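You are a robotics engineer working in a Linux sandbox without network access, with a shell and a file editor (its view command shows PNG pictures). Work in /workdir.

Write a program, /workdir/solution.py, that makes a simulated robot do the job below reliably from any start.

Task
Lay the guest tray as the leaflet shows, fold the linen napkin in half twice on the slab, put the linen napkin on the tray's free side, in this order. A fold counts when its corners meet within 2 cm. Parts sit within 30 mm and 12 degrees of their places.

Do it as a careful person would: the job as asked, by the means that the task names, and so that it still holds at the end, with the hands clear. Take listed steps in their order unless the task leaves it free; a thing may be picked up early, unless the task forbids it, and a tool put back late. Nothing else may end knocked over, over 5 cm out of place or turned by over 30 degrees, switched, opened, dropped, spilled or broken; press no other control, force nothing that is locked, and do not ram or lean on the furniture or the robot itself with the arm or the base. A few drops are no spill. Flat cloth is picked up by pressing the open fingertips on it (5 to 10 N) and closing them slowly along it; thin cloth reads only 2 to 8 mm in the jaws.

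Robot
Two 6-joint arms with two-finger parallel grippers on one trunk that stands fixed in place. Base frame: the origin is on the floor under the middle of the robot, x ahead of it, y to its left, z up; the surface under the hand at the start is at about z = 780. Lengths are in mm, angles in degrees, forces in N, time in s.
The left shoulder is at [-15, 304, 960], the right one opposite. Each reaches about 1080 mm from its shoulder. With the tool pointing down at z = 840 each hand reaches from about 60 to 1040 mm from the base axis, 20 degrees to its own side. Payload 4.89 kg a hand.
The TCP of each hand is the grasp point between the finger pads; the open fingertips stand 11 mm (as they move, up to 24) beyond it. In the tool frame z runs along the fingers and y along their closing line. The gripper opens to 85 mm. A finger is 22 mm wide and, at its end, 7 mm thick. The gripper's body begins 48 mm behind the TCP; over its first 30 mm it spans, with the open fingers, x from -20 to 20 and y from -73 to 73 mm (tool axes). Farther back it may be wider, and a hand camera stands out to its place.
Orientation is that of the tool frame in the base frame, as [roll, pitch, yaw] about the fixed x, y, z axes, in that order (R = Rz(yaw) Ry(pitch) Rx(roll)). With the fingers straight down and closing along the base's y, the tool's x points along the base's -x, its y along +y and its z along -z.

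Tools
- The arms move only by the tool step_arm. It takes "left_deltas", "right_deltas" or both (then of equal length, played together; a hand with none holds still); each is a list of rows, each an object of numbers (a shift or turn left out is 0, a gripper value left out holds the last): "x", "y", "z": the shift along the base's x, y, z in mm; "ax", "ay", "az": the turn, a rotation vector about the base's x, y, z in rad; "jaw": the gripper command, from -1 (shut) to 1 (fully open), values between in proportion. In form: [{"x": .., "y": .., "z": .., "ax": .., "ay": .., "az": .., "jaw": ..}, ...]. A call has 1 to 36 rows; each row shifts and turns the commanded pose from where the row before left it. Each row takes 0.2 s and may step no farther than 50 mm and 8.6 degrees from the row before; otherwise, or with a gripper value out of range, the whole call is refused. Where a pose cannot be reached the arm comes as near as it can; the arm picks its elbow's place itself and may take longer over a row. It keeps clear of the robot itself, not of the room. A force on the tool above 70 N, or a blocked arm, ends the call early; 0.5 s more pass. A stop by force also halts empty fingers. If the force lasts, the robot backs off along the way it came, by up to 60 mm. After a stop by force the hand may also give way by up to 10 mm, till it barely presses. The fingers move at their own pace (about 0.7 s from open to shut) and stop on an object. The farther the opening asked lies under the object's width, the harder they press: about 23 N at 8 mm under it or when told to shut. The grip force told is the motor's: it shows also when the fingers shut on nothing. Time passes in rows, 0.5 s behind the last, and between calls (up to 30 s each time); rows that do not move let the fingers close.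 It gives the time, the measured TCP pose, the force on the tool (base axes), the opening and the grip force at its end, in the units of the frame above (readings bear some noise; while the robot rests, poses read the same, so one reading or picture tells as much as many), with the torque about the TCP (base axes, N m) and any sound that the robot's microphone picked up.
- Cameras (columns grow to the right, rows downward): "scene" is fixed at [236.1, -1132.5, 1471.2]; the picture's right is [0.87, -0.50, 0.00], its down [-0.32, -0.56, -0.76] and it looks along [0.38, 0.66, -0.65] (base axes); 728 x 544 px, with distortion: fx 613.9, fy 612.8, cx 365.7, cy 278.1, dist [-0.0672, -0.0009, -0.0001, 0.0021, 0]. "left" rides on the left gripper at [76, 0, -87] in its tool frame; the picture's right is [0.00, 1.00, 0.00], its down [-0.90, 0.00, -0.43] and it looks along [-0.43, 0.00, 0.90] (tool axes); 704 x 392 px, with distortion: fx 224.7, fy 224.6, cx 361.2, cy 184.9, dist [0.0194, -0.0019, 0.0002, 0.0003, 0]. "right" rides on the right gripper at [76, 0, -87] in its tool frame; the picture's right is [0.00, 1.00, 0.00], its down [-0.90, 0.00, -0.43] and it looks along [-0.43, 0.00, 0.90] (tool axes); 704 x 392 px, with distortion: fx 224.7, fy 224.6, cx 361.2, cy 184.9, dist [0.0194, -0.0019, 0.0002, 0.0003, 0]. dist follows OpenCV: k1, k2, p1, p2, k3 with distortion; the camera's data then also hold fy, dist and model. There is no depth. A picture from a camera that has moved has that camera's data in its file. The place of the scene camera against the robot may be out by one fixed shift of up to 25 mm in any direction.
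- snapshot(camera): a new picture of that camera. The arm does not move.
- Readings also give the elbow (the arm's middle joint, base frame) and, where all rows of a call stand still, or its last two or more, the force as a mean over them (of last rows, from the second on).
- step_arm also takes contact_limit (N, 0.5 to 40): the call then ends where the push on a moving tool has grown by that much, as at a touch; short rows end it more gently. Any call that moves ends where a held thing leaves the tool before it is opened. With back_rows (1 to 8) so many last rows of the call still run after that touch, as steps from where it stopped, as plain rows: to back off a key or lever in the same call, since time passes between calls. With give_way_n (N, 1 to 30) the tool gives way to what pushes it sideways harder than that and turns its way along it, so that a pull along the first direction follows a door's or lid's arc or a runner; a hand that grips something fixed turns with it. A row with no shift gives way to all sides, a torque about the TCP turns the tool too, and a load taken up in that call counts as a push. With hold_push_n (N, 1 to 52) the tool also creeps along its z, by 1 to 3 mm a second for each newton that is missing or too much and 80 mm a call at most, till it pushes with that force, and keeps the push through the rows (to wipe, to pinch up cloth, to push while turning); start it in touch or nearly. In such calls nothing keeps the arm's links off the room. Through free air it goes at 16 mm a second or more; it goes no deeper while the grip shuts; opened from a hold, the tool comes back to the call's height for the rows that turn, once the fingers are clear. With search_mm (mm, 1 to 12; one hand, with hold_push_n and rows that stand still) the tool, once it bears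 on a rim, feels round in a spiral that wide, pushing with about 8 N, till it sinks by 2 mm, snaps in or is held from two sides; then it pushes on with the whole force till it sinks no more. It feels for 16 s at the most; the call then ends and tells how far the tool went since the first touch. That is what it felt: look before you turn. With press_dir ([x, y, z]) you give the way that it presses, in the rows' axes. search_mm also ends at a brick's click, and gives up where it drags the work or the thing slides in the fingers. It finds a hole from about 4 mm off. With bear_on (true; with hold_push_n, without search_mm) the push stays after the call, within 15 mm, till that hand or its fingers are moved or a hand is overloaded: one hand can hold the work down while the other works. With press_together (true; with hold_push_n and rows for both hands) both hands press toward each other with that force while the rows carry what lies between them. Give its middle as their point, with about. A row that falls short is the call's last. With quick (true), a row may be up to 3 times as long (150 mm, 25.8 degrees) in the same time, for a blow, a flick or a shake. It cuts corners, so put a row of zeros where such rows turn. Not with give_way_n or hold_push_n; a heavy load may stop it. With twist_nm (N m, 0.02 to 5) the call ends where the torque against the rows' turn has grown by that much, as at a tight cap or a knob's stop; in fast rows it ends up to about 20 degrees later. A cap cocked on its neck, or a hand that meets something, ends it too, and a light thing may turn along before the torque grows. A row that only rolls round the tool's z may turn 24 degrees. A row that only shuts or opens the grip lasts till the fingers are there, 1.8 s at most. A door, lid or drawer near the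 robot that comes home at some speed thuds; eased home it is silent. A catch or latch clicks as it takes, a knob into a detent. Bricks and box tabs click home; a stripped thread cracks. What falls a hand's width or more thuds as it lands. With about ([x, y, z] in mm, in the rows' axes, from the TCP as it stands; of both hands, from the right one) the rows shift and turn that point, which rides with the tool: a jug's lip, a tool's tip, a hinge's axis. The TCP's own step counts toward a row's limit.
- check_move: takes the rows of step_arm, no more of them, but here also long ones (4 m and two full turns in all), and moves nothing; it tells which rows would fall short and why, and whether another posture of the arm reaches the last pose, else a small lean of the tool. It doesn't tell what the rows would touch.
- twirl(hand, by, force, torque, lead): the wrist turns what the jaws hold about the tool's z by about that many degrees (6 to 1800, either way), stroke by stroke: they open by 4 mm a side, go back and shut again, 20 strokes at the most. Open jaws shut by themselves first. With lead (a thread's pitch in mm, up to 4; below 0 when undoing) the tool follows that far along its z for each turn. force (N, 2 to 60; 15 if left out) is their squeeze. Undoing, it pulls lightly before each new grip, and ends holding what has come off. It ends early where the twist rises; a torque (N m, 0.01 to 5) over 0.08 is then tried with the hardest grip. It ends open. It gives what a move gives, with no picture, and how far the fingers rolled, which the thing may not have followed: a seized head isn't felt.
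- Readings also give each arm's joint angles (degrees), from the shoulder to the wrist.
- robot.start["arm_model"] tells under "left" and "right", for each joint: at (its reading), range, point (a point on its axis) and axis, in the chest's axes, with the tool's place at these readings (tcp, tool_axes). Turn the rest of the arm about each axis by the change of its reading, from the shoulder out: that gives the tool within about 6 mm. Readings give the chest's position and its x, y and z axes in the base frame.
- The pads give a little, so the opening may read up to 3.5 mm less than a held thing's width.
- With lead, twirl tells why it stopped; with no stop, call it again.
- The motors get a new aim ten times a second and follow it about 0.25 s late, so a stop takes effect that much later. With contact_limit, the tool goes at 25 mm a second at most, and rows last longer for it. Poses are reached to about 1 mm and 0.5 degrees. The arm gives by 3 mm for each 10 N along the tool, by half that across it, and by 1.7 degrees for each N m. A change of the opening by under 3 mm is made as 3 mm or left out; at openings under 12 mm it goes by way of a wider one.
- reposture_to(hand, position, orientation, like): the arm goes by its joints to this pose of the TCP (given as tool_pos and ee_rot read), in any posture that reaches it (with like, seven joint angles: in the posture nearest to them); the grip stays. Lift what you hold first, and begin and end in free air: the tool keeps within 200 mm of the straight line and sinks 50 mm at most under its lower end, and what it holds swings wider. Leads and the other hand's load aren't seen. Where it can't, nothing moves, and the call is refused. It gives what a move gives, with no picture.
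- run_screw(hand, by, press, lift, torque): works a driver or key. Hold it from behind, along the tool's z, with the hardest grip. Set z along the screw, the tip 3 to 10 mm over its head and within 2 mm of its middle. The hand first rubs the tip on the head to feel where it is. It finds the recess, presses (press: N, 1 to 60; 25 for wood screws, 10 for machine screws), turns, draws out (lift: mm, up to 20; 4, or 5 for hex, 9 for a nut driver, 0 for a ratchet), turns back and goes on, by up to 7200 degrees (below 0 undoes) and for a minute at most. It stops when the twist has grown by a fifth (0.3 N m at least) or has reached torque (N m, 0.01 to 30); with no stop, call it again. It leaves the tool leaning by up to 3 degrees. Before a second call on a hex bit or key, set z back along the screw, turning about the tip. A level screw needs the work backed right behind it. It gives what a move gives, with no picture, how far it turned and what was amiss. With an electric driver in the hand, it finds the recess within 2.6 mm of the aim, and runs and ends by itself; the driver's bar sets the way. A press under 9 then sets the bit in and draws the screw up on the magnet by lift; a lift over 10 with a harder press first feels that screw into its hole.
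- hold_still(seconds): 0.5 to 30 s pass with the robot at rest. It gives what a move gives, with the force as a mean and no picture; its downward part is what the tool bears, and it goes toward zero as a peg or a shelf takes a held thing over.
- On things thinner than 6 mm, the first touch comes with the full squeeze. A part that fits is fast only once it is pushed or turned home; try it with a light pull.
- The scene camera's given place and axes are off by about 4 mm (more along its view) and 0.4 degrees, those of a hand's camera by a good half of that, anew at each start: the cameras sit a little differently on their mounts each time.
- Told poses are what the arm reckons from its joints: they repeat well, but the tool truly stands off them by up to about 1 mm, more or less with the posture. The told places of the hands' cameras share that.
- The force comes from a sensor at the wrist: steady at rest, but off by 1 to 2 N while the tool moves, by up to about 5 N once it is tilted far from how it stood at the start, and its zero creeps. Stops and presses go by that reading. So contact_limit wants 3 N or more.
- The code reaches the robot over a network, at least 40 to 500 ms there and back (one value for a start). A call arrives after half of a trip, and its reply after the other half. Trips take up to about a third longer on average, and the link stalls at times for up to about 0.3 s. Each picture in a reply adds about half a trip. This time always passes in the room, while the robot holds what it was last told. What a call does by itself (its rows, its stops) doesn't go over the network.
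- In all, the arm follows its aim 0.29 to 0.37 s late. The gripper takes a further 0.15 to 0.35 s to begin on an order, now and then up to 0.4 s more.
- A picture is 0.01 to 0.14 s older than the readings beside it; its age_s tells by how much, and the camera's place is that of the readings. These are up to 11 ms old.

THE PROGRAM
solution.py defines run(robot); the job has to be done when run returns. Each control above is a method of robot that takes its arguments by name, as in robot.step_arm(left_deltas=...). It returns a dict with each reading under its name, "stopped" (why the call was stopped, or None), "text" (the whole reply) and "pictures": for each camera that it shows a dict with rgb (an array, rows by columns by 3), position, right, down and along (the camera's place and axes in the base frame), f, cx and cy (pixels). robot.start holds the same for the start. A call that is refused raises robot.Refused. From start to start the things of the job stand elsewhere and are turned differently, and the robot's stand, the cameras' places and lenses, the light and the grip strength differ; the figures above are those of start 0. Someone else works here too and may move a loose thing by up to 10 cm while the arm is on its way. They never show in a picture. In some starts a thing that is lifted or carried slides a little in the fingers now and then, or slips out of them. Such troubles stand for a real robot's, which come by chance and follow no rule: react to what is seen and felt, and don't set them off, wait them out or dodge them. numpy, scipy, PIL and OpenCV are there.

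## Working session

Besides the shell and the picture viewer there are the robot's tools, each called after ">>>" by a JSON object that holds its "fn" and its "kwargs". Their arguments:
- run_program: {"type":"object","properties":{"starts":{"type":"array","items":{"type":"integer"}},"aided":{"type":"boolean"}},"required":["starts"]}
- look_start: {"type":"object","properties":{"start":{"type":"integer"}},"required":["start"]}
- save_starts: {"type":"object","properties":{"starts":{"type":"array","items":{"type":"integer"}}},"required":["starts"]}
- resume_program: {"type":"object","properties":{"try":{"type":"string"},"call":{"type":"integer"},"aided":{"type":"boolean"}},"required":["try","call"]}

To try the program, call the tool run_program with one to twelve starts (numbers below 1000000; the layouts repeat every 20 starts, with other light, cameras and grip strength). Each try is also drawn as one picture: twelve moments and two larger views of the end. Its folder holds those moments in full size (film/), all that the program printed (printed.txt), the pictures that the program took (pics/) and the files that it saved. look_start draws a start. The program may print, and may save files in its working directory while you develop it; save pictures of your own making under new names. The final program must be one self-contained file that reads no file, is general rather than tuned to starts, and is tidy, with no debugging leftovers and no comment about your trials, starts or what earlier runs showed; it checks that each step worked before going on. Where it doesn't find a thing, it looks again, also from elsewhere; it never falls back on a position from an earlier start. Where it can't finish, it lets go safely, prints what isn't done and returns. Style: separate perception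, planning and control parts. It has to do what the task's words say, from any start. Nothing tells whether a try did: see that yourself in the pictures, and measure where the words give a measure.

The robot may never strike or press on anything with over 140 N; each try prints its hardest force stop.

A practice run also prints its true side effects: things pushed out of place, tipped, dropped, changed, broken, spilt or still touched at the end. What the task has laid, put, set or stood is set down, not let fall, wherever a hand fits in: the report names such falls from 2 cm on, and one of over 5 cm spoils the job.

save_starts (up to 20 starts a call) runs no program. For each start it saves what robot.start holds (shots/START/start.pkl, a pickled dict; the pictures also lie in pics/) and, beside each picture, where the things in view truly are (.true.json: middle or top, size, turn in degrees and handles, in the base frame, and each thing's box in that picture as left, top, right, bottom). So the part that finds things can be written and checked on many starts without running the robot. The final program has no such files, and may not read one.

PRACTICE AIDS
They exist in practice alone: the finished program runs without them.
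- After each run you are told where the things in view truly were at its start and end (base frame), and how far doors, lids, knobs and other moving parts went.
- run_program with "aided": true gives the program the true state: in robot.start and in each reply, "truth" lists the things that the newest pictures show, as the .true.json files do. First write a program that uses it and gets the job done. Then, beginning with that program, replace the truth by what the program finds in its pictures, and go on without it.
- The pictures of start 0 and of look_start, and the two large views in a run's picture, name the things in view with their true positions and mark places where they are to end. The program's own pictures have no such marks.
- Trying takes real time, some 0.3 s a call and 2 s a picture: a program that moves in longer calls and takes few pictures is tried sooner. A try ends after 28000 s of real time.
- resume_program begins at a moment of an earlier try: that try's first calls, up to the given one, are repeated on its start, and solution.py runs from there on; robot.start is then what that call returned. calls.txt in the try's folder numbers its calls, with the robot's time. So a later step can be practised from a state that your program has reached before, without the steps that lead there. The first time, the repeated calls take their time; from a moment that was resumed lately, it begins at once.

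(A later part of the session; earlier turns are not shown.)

View /workdir/tmp/a.png

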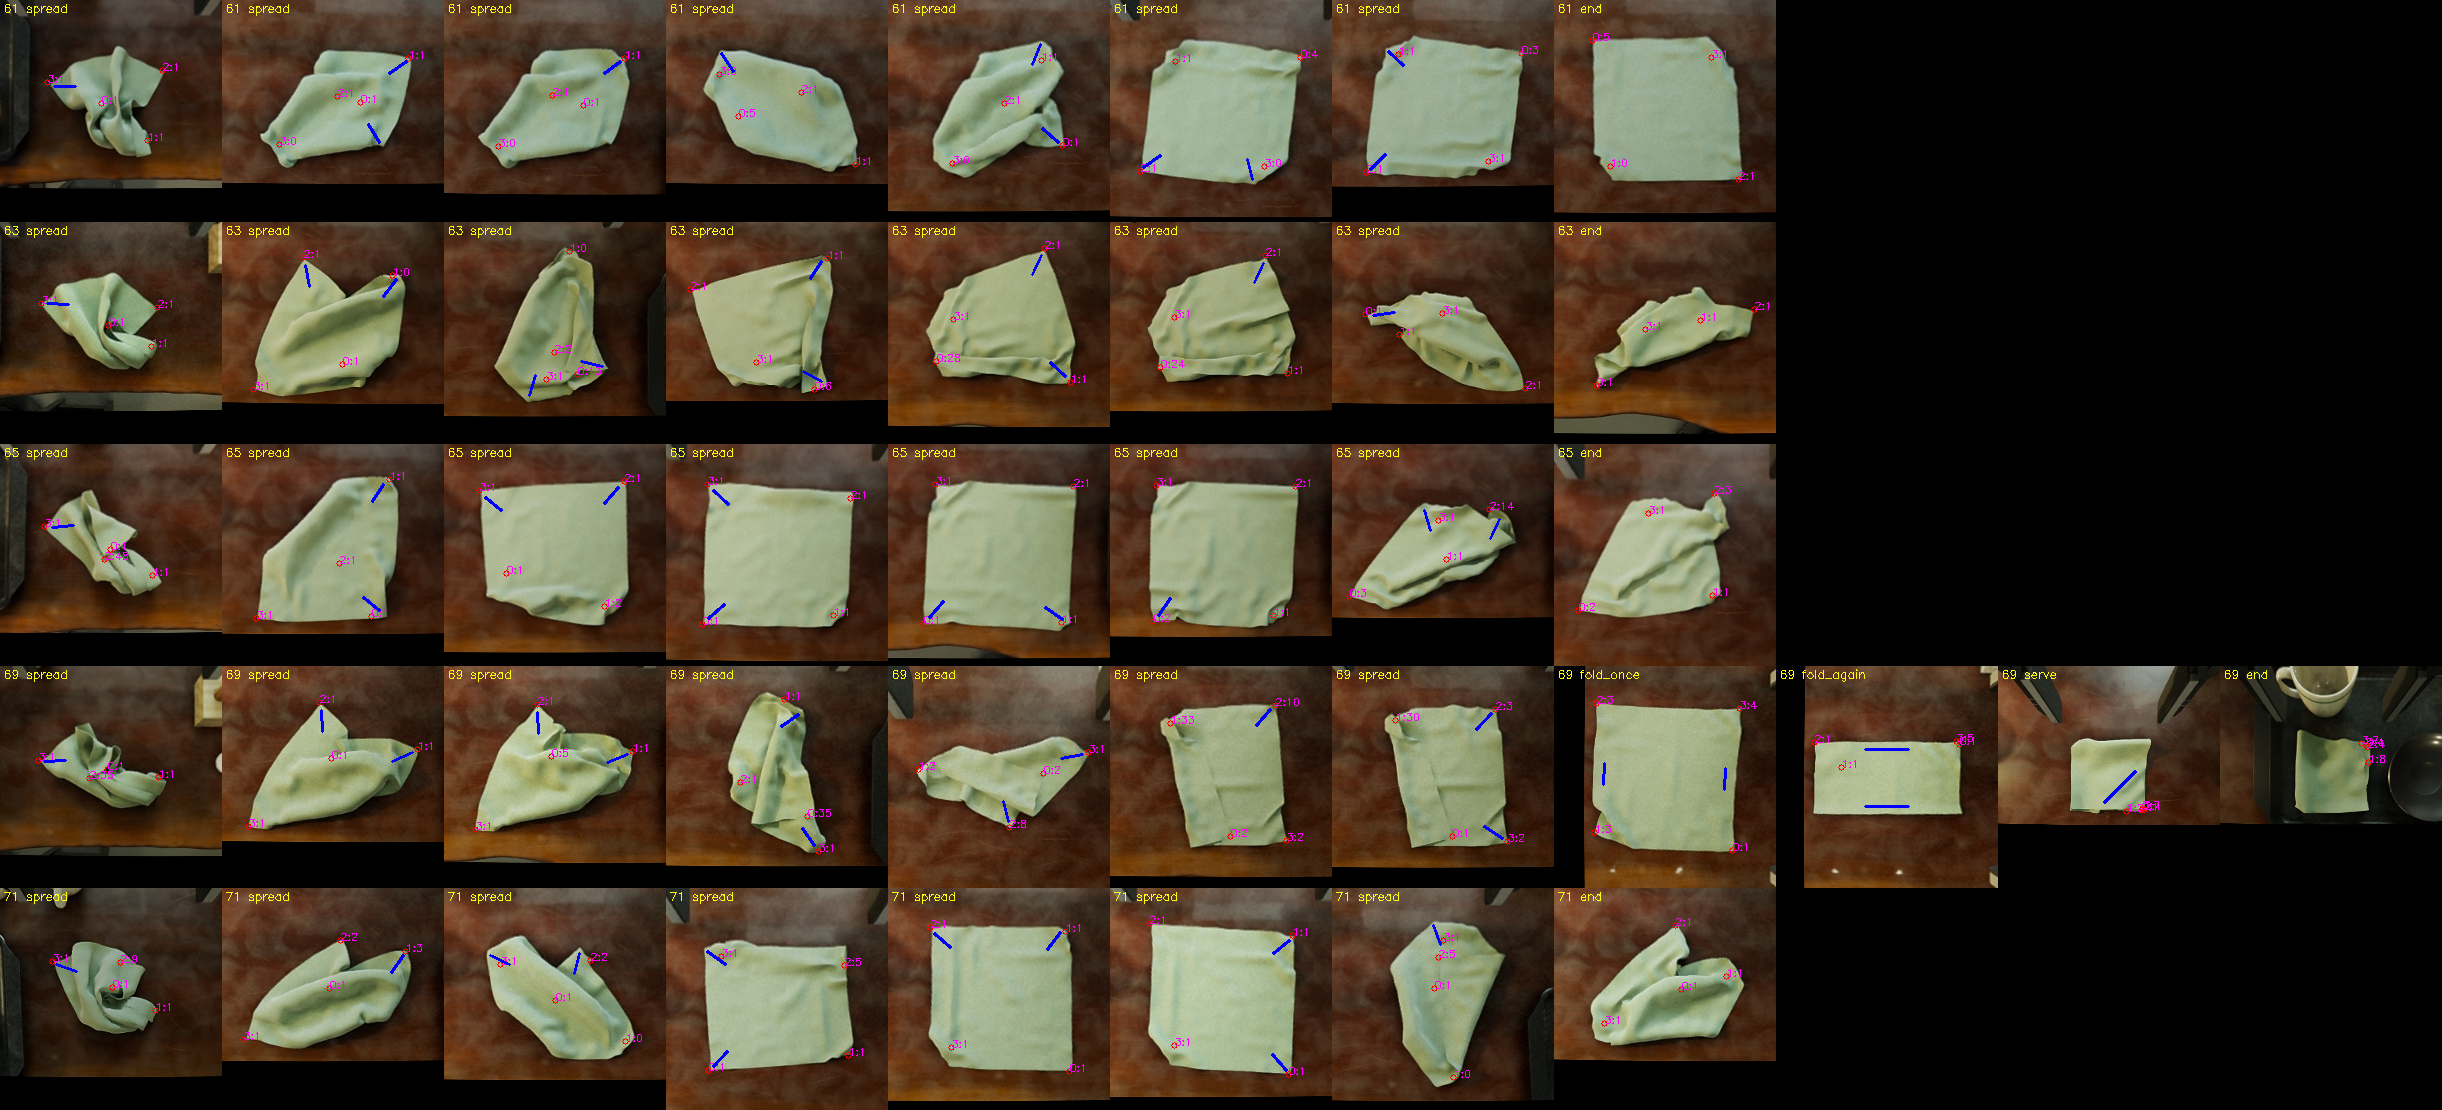

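```bash
cd /workdir && wc -l src/* dev/*.py && cat build.sh
```

```text
    99 src/a_common.py
   220 src/b_perception.py
    95 src/c_cloth_view.py
   249 src/d_planning.py
   188 src/e_cloth_plan.py
    91 src/f_control.py
   197 src/g_tray.py
   169 src/h_napkin.py
    26 dev/arms.py
    47 dev/base0.py
   187 dev/base1.py
     9 dev/big.py
    18 dev/c1.py
    20 dev/c2.py
    18 dev/d1.py
    27 dev/e1.py
    19 dev/e2.py
    67 dev/e3.py
     7 dev/ev.py
    90 dev/fold.py
    11 dev/geo.py
    16 dev/k1.py
    12 dev/mont.py
     9 dev/mont2.py
    19 dev/ortho.py
    13 dev/pairs.py
    39 dev/pt.py
    21 dev/seq.py
     5 dev/sub.py
    13 dev/tc.py
    24 dev/tk.py
    33 dev/variants.py
    89 dev/wrap.py
  2147 total
#!/bin/bash
# ./build.sh          final file;  ./build.sh dev   with logging wrapper and dev/variants.py
cd /workdir; cat src/*.py > solution.py
if [ "$1" = dev ]; then cat dev/variants.py dev/wrap.py >> solution.py; rm -f tmp/v/*; fi
python -m py_compile solution.py && wc -l solution.py
```

```bash
cd /workdir && cat src/e_cloth_plan.py
```

```text
# ---------------------------------------------------------------- planning: the napkin

NAPKIN = 275.0
INSET, INWARD, FLIP, DRAG1, DRAG2, FORCE2, EDGE2, OFFSET2, CARRY = 29, 10, 1, 150, 110, 9, 14, 1, (0, 0, 82)


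def bench_of(tray):
    """The middle of the slab's stretch left of the tray, which both hands reach."""
    return np.array([max(tray.xy[0] + 35, 545), tray.xy[1] + 460])


def corners_of(box, half):
    return np.array([box.point(*(half * signs)) for signs in ((1, 1), (-1, 1), (-1, -1), (1, -1))])


@dataclass
class Drape:
    """Pinch cloth, lift it, turn it and lay it down, so that it trails behind the hands.

    grips holds each hand's (x, y, yaw). The cloth lies toward `tail` from them and hangs down by
    `hang`. It is laid by moving toward `heading`, dragged by `drag`, until the hands are at `end`.
    """
    grips: dict
    tail: float
    end: np.ndarray
    heading: float
    hang: float
    drag: float
    opening: float = 40
    height: float = 40
    pitch: float = 10
    floor: float = SLAB
    splay: float = 0
    rest: float = 7
    force: float = 8
    slack: float = 0
    unpinch: bool = False

    @property
    def middle(self):
        return np.mean([grip[:2] for grip in self.grips.values()], 0)

    @property
    def span(self):
        return sum(length(grip[:2] - self.middle) for grip in self.grips.values())

    def poses(self, xy, z, turned, stretch=0.0, laid=0.0, opening=0.0):
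        turn = turned * wrap(self.heading + 180 - self.tail)
        frame, poses = Thing("napkin", xy, turn), {}
        for hand, (x, y, yaw) in self.grips.items():
            offset = (x, y) - self.middle
            point = frame.point(*(offset + stretch / 2 * offset / max(length(offset), 1)))
            lean = self.splay * (xy - point) / max(length(offset), 1) - self.pitch * laid * towards(self.heading)
            ridge = towards(yaw + turn)
            free = np.outer(ridge, ridge) if opening else np.eye(2)
            poses[hand] = within_reach(hand, lambda more: tip_pose(point, z, yaw + turn, free @ (lean + more), opening), point)
        return poses

    def hover(self, z):
        return self.poses(self.middle, z, 0, opening=self.opening)

    def slackening(self):
        """The hands' shifts that leave enough cloth between them for their inner fingers to gather."""
        return {hand: self.slack * (self.middle - grip[:2]) / max(self.span, 1) for hand, grip in self.grips.items()}

    def lifting(self, stretch=0.0):
        top = self.floor + self.hang + self.height
        start = self.end - (self.hang + self.drag + 20) * towards(self.heading)
        return [self.poses(self.middle, SLAB + 60, 0, stretch)] + [
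            self.poses(self.middle + (start - self.middle) * share, top, share, stretch) for share in (0, 0.33, 0.67, 1)]

    def laying(self, stretch=0.0):
        heights = self.hang * np.array([1, 0.92, 0.62, 0.25, 0])
        backs = heights + self.drag * np.array([1, 0.7, 0.25, 0.1, 0]) - [0, 0, 12, 12, 0]
        return [self.poses(self.end - back * towards(self.heading), self.floor + z, 1, stretch, laid)
                for back, z, laid in zip(backs, heights + [12, 0, 0, 0, self.rest], (0, 0.1, 0.5, 0.9, 1))]

    def merit(self, things):
        """The least room on the way, up to what is ample, less a little for turning and leaning."""
        first = self.hover(SLAB + 5)
        slackened = {hand: shifted(first[hand], at_height(shift, 0.0)) for hand, shift in self.slackening().items()}
        room = min(room_at(first, things, self.opening), room_at(slackened, things, self.opening), 20)
        for poses in self.lifting(-self.slack) + self.laying() if room > 0 else ():
            room = min(room, room_at(poses, things, 0))
        awkward = sum(abs(p[3]) / 60 + length(p[4:]) / 2 for p in first.values())
        askew = abs(wrap(self.heading, 180)) / 10 * (len(first) - 1)
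        return room, room - awkward - askew - abs(wrap(self.heading + 180 - self.tail)) / 30


def best_drape(drapes, things):
    """The best of the drapes, with each hand either way round; None if there is no room for any."""
    options = []
    for drape in drapes:
        for flips in product((0, 180), repeat=len(drape.grips)):
            grips = {hand: (x, y, unwound(hand, pose((x, y), SLAB, yaw + flip))[3])
                     for (hand, (x, y, yaw)), flip in zip(drape.grips.items(), flips)}
            room, merit = replace(drape, grips=grips).merit(things)
            if room > 0:
                options.append((merit, replace(drape, grips=grips)))
    return max(options, key=lambda option: option[0])[1] if options else None


def tip_grip(tip):
    """Where a tip of the cloth is pinched, and the yaw that closes the jaws along it."""
    return (*(tip.xy + INSET * towards(tip.inward)), tip.inward + 90)


def plan_hang(tips, bench, things):
    """Lift the cloth by the first tip that a hand can take, and draw it out on the bench."""
    for tip in tips:
        drape = best_drape([Drape({hand: tip_grip(tip)}, tip.inward, bench + end, heading, 345, 25, height=100, pitch=0, rest=24)
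                            for hand in HANDS for end, heading in (((-100, 85), 125), ((-100, -105), -125))], things)
        if drape:
            return drape
    raise Failure("the napkin is out of reach")


def two_handed(first, second, tails, centre, hang, drag, headings=(0, 180, -25, 25, 155, 205), **manner):
    """Drapes with the two grips, that leave the middle of what hangs near the centre."""
    return [Drape(dict(zip(hands, (first, second))), tail, centre + (hang / 2 - 15) * towards(heading) + (drag / 4, 0),
                  heading, hang, drag, **manner)
            for hands in (HANDS, HANDS[::-1]) for tail in tails for heading in headings
            if abs(wrap(heading + 180 - tail)) < 100]


def plan_spread(seen, anchor, bench, things, over=False):
    """Lift the cloth by the anchor tip and one that may be the next corner, or else lies on its hem."""
    def span(tip):
        return length(tip.xy - anchor.xy)

    tips = [tip for tip in seen.tips(160) if 130 < span(tip) < NAPKIN + 15]
    hems = [tip for tip in tips if span(tip) > NAPKIN - 50 and tip.angle < 140 and seen.bulge(anchor, tip) < 22]
    corners = [tip for tip in tips if tip.angle < 108]
    shoulders = [tip for tip in tips if seen.bulge(anchor, tip) < 14]
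    for tip in (sorted(hems, key=lambda tip: tip.angle + seen.bulge(anchor, tip))
                + sorted(corners, key=lambda tip: tip.angle) + sorted(shoulders, key=span)[::-1]):
        across = bearing(tip.xy - anchor.xy) + 90
        body = (seen.centre - anchor.xy) @ towards(across)
        tails = [across + turn + 180 * over for turn, sign in ((0, 1), (180, -1)) if sign * body > -20]
        square = replace(tip, inward=across + 180 * (abs(wrap(tip.inward - across)) > 90))
        for second, splay in ((tip, 0), (tip, 14), (square, 14)):
            drape = best_drape(two_handed(tip_grip(anchor), tip_grip(second), tails, bench, 238, 45,
                                          pitch=0, rest=24, splay=splay, slack=np.clip(span(tip) - 200, 0, 30)), things)
            if drape:
                return drape
    return None


def plan_first_fold(box, half, smooth_side, bench, things):
    """Lift the middle line by its ends and lay both halves down together, the smoother one below."""
    drapes = []
    for axis, sign in product((0, 1), (1, -1)):
        line, below = box.turn + 90 * axis, box.turn + 90 * axis + 90 * sign
        smooth = np.cos(np.radians(below - smooth_side))
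        middle = box.xy + smooth * (half[1 - axis] - NAPKIN / 2 + 2) * towards(below)
        grips = [(*(middle + end * (half[axis] - 18) * towards(line)), line) for end in (1, -1)]
        drapes += two_handed(*grips, [below + 180], bench, 116, DRAG1, (0, 180, 25, 205))
    return (best_drape([d for d in drapes if abs(wrap(d.tail - smooth_side)) > 120], things)
            or best_drape(drapes, things))


def plan_second_fold(box, half, bench, things):
    """Lift the strip by the ends of its short middle line, and lay both halves down together."""
    drapes = []
    for tail in (box.turn, box.turn + 180):
        middle = box.xy + OFFSET2 * towards(tail)
        grips = [(*(middle + end * (half[1] - EDGE2) * towards(tail + 90)), tail + 90) for end in (1, -1)]
        drapes += two_handed(*grips, [tail], bench, 95, DRAG2, opening=82, splay=13, pitch=15, force=FORCE2)
    return best_drape(drapes, things) or best_drape([replace(drape, splay=21) for drape in drapes], things)


def plan_stroke(corner, inward, inset, things):
    """Where a hand puts its fingertips down to open them along a corner's diagonal."""
    grip = (*(corner + inset * towards(inward)), inward + 90)
    return best_drape([Drape({hand: grip}, inward, corner + 80 * towards(inward), inward + 180, 20, 0, opening=70)
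                       for hand in HANDS], things)


def plan_serving(box, half, closed, tray, things):
    """Pinch all plies of the folded napkin into a ridge, and set it down square on the free side."""
    tail = box.turn + 45 + 90 * np.round((bearing(closed - box.xy) - box.turn - 45) / 90)
    yaw, ahead, opening = CARRY
    grip = (*(box.xy - ahead * towards(tail)), tail + yaw)
    return best_drape([Drape({hand: grip}, tail, tray.point(*FREE_SIDE) + ahead * towards(heading), heading, 50 + 1.5 * ahead, 0,
                             opening=opening, height=60, pitch=0, floor=TRAY_FLOOR, force=9, unpinch=True)
                       for hand in HANDS for heading in (tray.turn + 45, tray.turn + 135)], things)
```

```bash
cd /workdir && cat src/h_napkin.py src/f_control.py
```

```text
# ---------------------------------------------------------------- the job: the napkin

class Napkin:
    """Spreads, folds and serves the napkin, and looks at it after every move."""

    def __init__(self, arms, table):
        self.arms, self.table = arms, table
        self.bench = bench_of(table.tray)
        self.seen, self.last, self.closed = None, None, None

    @property
    def things(self):
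        return self.table.things("napkin")

    def look(self, xy, distance=400, **manner):
        for _ in range(3):
            foot = TRAY_FLOOR if self.table.on_tray(xy) else SLAB
            view = self.table.look_at(xy, distance, **({"ahead": 0.17} | manner))
            seen = napkin_silhouette(view, xy, 300, foot, self.table.is_slab if foot == SLAB else self.table.on_tray)
            if seen and seen.whole:
                break
            if not seen:
                self.table.overviews.clear()
                self.table.search("napkin", xy)
            xy, distance = seen.centre if seen else self.table.known["napkin"].xy, 470
        if not seen:
            raise Failure("the napkin is not to be seen")
        self.seen, self.table.known["napkin"] = seen, Thing("napkin", seen.centre)
        return seen

    def measure(self):
        """The napkin's rectangle from two opposite sides, which cancels the camera's offset."""
        (first, half), (second, other_half) = (self.look(self.seen.centre, 380, hand="left", yaw=yaw).rectangle()
                                               for yaw in (90, -90))
        turn = first.turn + wrap(second.turn - first.turn, 90) / 2
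        return replace(first, xy=(first.xy + second.xy) / 2, turn=turn), (half + other_half) / 2

    def perform(self, drape, stretch=False):
        """Carry out a drape and look at the outcome; False if the cloth was not held throughout."""
        arms, hands = self.arms, list(drape.grips)

        def follow(way, **options):
            return arms.move({hand: [poses[hand] for poses in way] for hand in hands}, **options)

        arms.travel(drape.hover(SLAB + 70), self.things, drape.opening)
        follow([drape.hover(SLAB + 5)], step=20)
        held = arms.pinch(drape.slackening(), drape.opening, drape.force)
        more = -drape.slack
        if held:
            held = follow(drape.lifting(more)[:1], step=20) and arms.holding(hands)
            if held:
                held = follow(drape.lifting(more)[1:], step=30) and arms.holding(hands)
            else:
                follow([drape.poses(drape.middle, SLAB + 8, 0)], step=20)
        if held and stretch:
            follow(drape.lifting(345 - drape.span)[-1:], step=1.6, contact_limit=3.5)
            tips = [drawn_back(arms.pose(hand), -finger_reach(0))[:2] for hand in hands]
            more = length(tips[0] - tips[1]) - drape.span - 8
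            follow(drape.lifting(more)[-1:])
        aloft = any(arms.holding([hand]) and arms.pose(hand)[2] > SLAB + 60 for hand in hands)
        if aloft:
            follow(drape.laying(more), step=22)
            held = held and arms.holding(hands)
        self.release(drape, aloft and held)
        self.last = drape if aloft else self.last
        self.look(drape.end - drape.hang / 2 * towards(drape.heading) if aloft else self.seen.centre)
        return held

    def release(self, drape, laid):
        """Let go; a held tip is set down moving inward and stroked out, so that it is not tucked under."""
        arms, hands = self.arms, list(drape.grips)
        if laid and drape.rest > 10:
            paths, shifts = {}, {}
            for hand in hands:
                p = arms.pose(hand)
                tip, closing = drawn_back(p, -finger_reach(0))[:2], towards(p[3] + 90)
                outward = towards(bearing(tip - drape.end + drape.hang / 2 * towards(drape.heading)))
                out = closing * np.clip(1.5 * (closing @ outward), -1, 1)
                lean = towards(p[3]) * (towards(p[3]) @ p[4:])
                paths[hand] = [tip_pose(tip - INWARD * back * out, SLAB + z, p[3], lean) for back, z in ((0, 18), (1, 5))]
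                shifts[hand] = (25 + INWARD) * out
            arms.move(paths, step=6)
            arms.smooth(shifts, 0, 50)
        elif laid and drape.unpinch:
            arms.smooth({hand: np.zeros(2) for hand in hands}, 0, 85)
        else:
            arms.grip(hands, 30)
        arms.withdraw(hands, 35)

    def stroke(self, corner, inward, inset, opening):
        drape = plan_stroke(corner, inward, inset, self.things)
        if drape:
            (hand, above), = drape.poses(drape.middle, SLAB + 70, 0, opening=opening + 1).items()
            self.arms.travel({hand: above}, self.things, opening)
            self.arms.move({hand: [at_level(above, above[2] - 62)]}, step=20)
            self.arms.smooth({hand: 10 * towards(inward + 180)}, opening, 70, 6)
            self.arms.withdraw([hand], 30)

    def blunt_corners(self, limit):
        corners = corners_of(*self.seen.rectangle())
        return corners[self.seen.gaps(corners) > limit]

    def iron(self):
        """Stroke curled corners out; True if all of them then show."""
        for inset, opening, limit in ((52, 0, 7), (40, 26, 9), (35, 0, 9)):
            corners, middle = self.blunt_corners(limit), self.seen.centre
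            for corner in corners:
                self.stroke(corner, bearing(middle - corner), inset, opening)
            if len(corners):
                self.look(middle)
        return self.is_flat() and not len(self.blunt_corners(12))

    def is_flat(self):
        if self.seen.area < 0.84 * NAPKIN ** 2:
            return False
        box, half = self.seen.rectangle()
        return half[1] > NAPKIN / 2 - 12 and self.seen.gaps(corners_of(box, half)).max() < 24

    def tips_toward(self, direction):
        return sorted(self.seen.tips(), key=lambda tip: tip.angle / 3 - tip.xy @ towards(direction))

    def spread(self):
        """Hang the napkin by tips until it lies open: what trails behind a drape is a true corner."""
        spreads = 0
        for _ in range(7):
            on_bench = self.last and length(self.seen.centre - self.bench) < 200
            flat = on_bench and self.is_flat()
            if flat and self.iron():
                return
            tips = self.tips_toward(self.last.heading + 180 if on_bench else 90)
            drape = plan_spread(self.seen, tips[0], self.bench, self.things, flat and FLIP) if on_bench and spreads < 4 else None
            spreads = spreads + 1 if drape else 0
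            self.perform(drape or plan_hang(tips, self.bench, self.things), stretch=bool(drape))
        if not self.is_flat():
            raise Failure("the napkin does not lie open")

    def fold_once(self):
        drape = plan_first_fold(*self.measure(), self.last.heading + 180, self.bench, self.things)
        return drape and self.perform(drape)

    def fold_again(self):
        crease = towards(self.last.heading)
        drape = plan_second_fold(*self.measure(), self.bench, self.things)
        if not drape or not self.perform(drape):
            return False
        hand = max(drape.grips, key=lambda hand: drape.grips[hand][:2] @ crease)
        self.closed = drape.poses(drape.end, SLAB, 1)[hand][:2] + 25 * towards(drape.heading)
        return True

    def serve(self):
        drape = plan_serving(*self.seen.rectangle(), self.closed, self.table.tray, self.things)
        return drape and self.perform(drape)


def run(robot):
    arms = Arms(robot)
    table = Table(arms)
    try:
        table.survey()
        for name in LEAFLET:
            lay_part(arms, table, name)
        napkin = Napkin(arms, table)
        napkin.look(table.known["napkin"].xy, 360)
        napkin.spread()
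        if not (napkin.fold_once() and napkin.fold_again() and napkin.serve()):
            raise Failure("the napkin is not on the tray")
    except (Failure, robot.Refused) as trouble:
        print(f"Not finished: {trouble}")
    arms.travel({}, table.things())
# ---------------------------------------------------------------- control

def jaw(opening):
    return float(np.clip(opening / 42.5 - 1, -1, 1))


def row(shift=(0, 0, 0), turn=(0, 0, 0)):
    return dict(zip(("x", "y", "z", "ax", "ay", "az"), map(float, (*shift, *turn))))


class Arms:
    """Both arms, with their latest readings."""

    def __init__(self, robot):
        self.robot, self.readings = robot, robot.start
        self.camera_offsets = {hand: np.zeros(3) for hand in HANDS}

    def pose(self, hand):
        axes = Rotation.from_euler("xyz", self.readings[f"{hand}_ee_rot"], degrees=True).as_matrix()
        lean = np.degrees(np.arccos(np.clip(-axes[2, 2], -1, 1))) * towards(bearing(axes[:, 2]))
        yaw = -bearing(tool_axes(pose((0, 0), 0, 0, lean)).T @ axes[:, 0])
        joints = self.readings[f"{hand}_joint angles"]
        wound = SIDES[hand] * (joints[6] - joints[0])
        return np.r_[self.readings[f"{hand}_tool_pos"], wound + wrap(yaw - wound), lean]

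    def poses(self):
        return {hand: self.pose(hand) for hand in HANDS}

    def opening(self, hand):
        return self.readings[f"{hand}_width"]

    def look(self, hand):
        picture = self.robot.snapshot(camera=hand)["pictures"][hand]
        return View(picture, self.pose(hand), self.opening(hand), self.camera_offsets[hand])

    def send(self, rows, **options):
        """Play the hands' rows; False if something stopped them."""
        for first in range(0, len(next(iter(rows.values()))), 36):
            self.readings = self.robot.step_arm(**{f"{hand}_deltas": rows[hand][first:first + 36] for hand in rows},
                                                **options)
            if self.readings["stopped"]:
                return False
        return True

    def move(self, paths, step=40, opening=None, **options):
        """Take the hands through their poses together; False if they did not get to the last."""
        cut = in_steps([[self.pose(hand), *path] for hand, path in paths.items()], step, 8)
        rows = {hand: [row(b[:3] - a[:3], Rotation.from_matrix(tool_axes(b) @ tool_axes(a).T).as_rotvec())
                       for a, b in zip(poses, poses[1:])] for hand, poses in zip(paths, cut)}
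        for hand in paths if opening is not None else ():
            rows[hand][0]["jaw"] = jaw(opening)
        return self.send(rows, **options) and all(
            length(self.pose(hand)[:3] - path[-1][:3]) < 8 for hand, path in paths.items())

    def grip(self, hands, opening):
        self.send({hand: [{"jaw": jaw(opening)}] for hand in hands})

    def withdraw(self, hands, distance=0.0):
        """Draw the fingers back along themselves, then up to the travelling level."""
        backs = {hand: drawn_back(self.pose(hand), distance) for hand in hands}
        self.move({hand: [p, at_level(p, max(p[2], TRAVEL_LEVEL))] for hand, p in backs.items()}, step=25)

    def travel(self, goals, things, opening=85):
        """Bring empty hands to their poses, and a hand that has none to rest."""
        resting = {hand: resting_pose(hand) for hand in HANDS if hand not in goals}
        paths, room = transit(self.poses(), goals | resting, things, opening)
        if room < 4 and resting and goals:
            self.move(transit(self.poses(), resting, things, opening)[0])
            paths, room = transit(self.poses(), goals, things, opening)
        return self.move(paths, opening=opening)

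    def pinch(self, shifts, opening, force):
        """Press the open fingertips on cloth, shift them and close them along it; True if all hold some."""
        openings = [*np.linspace(opening, 15, 1 + int(opening / 7))[1:], 0]
        self.send({hand: [row()] * 5 for hand in shifts}, hold_push_n=force)
        self.send({hand: [row(at_height(shift / 3, 0.0))] * 3 + [{"jaw": jaw(w)} for w in openings]
                   for hand, shift in shifts.items()}, hold_push_n=force)
        self.send({hand: [dict(row(0.33 * force * UP), jaw=jaw(0))] + [row()] * 2 for hand in shifts})
        return self.holding(shifts)

    def holding(self, hands):
        return all(0.6 < self.opening(hand) < 22 for hand in hands)

    def smooth(self, shifts, first, last, force=8):
        """Press the fingertips on cloth and open them along it, while the hands shift."""
        openings = np.linspace(first + 14, last, int((last - first) / 6))
        self.send({hand: [row()] * 5 for hand in shifts}, hold_push_n=force)
        self.send({hand: [dict(row(at_height(shift / len(openings), 0.0)), jaw=jaw(w)) for w in openings] + [row()] * 3
                   for hand, shift in shifts.items()}, hold_push_n=force)
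```

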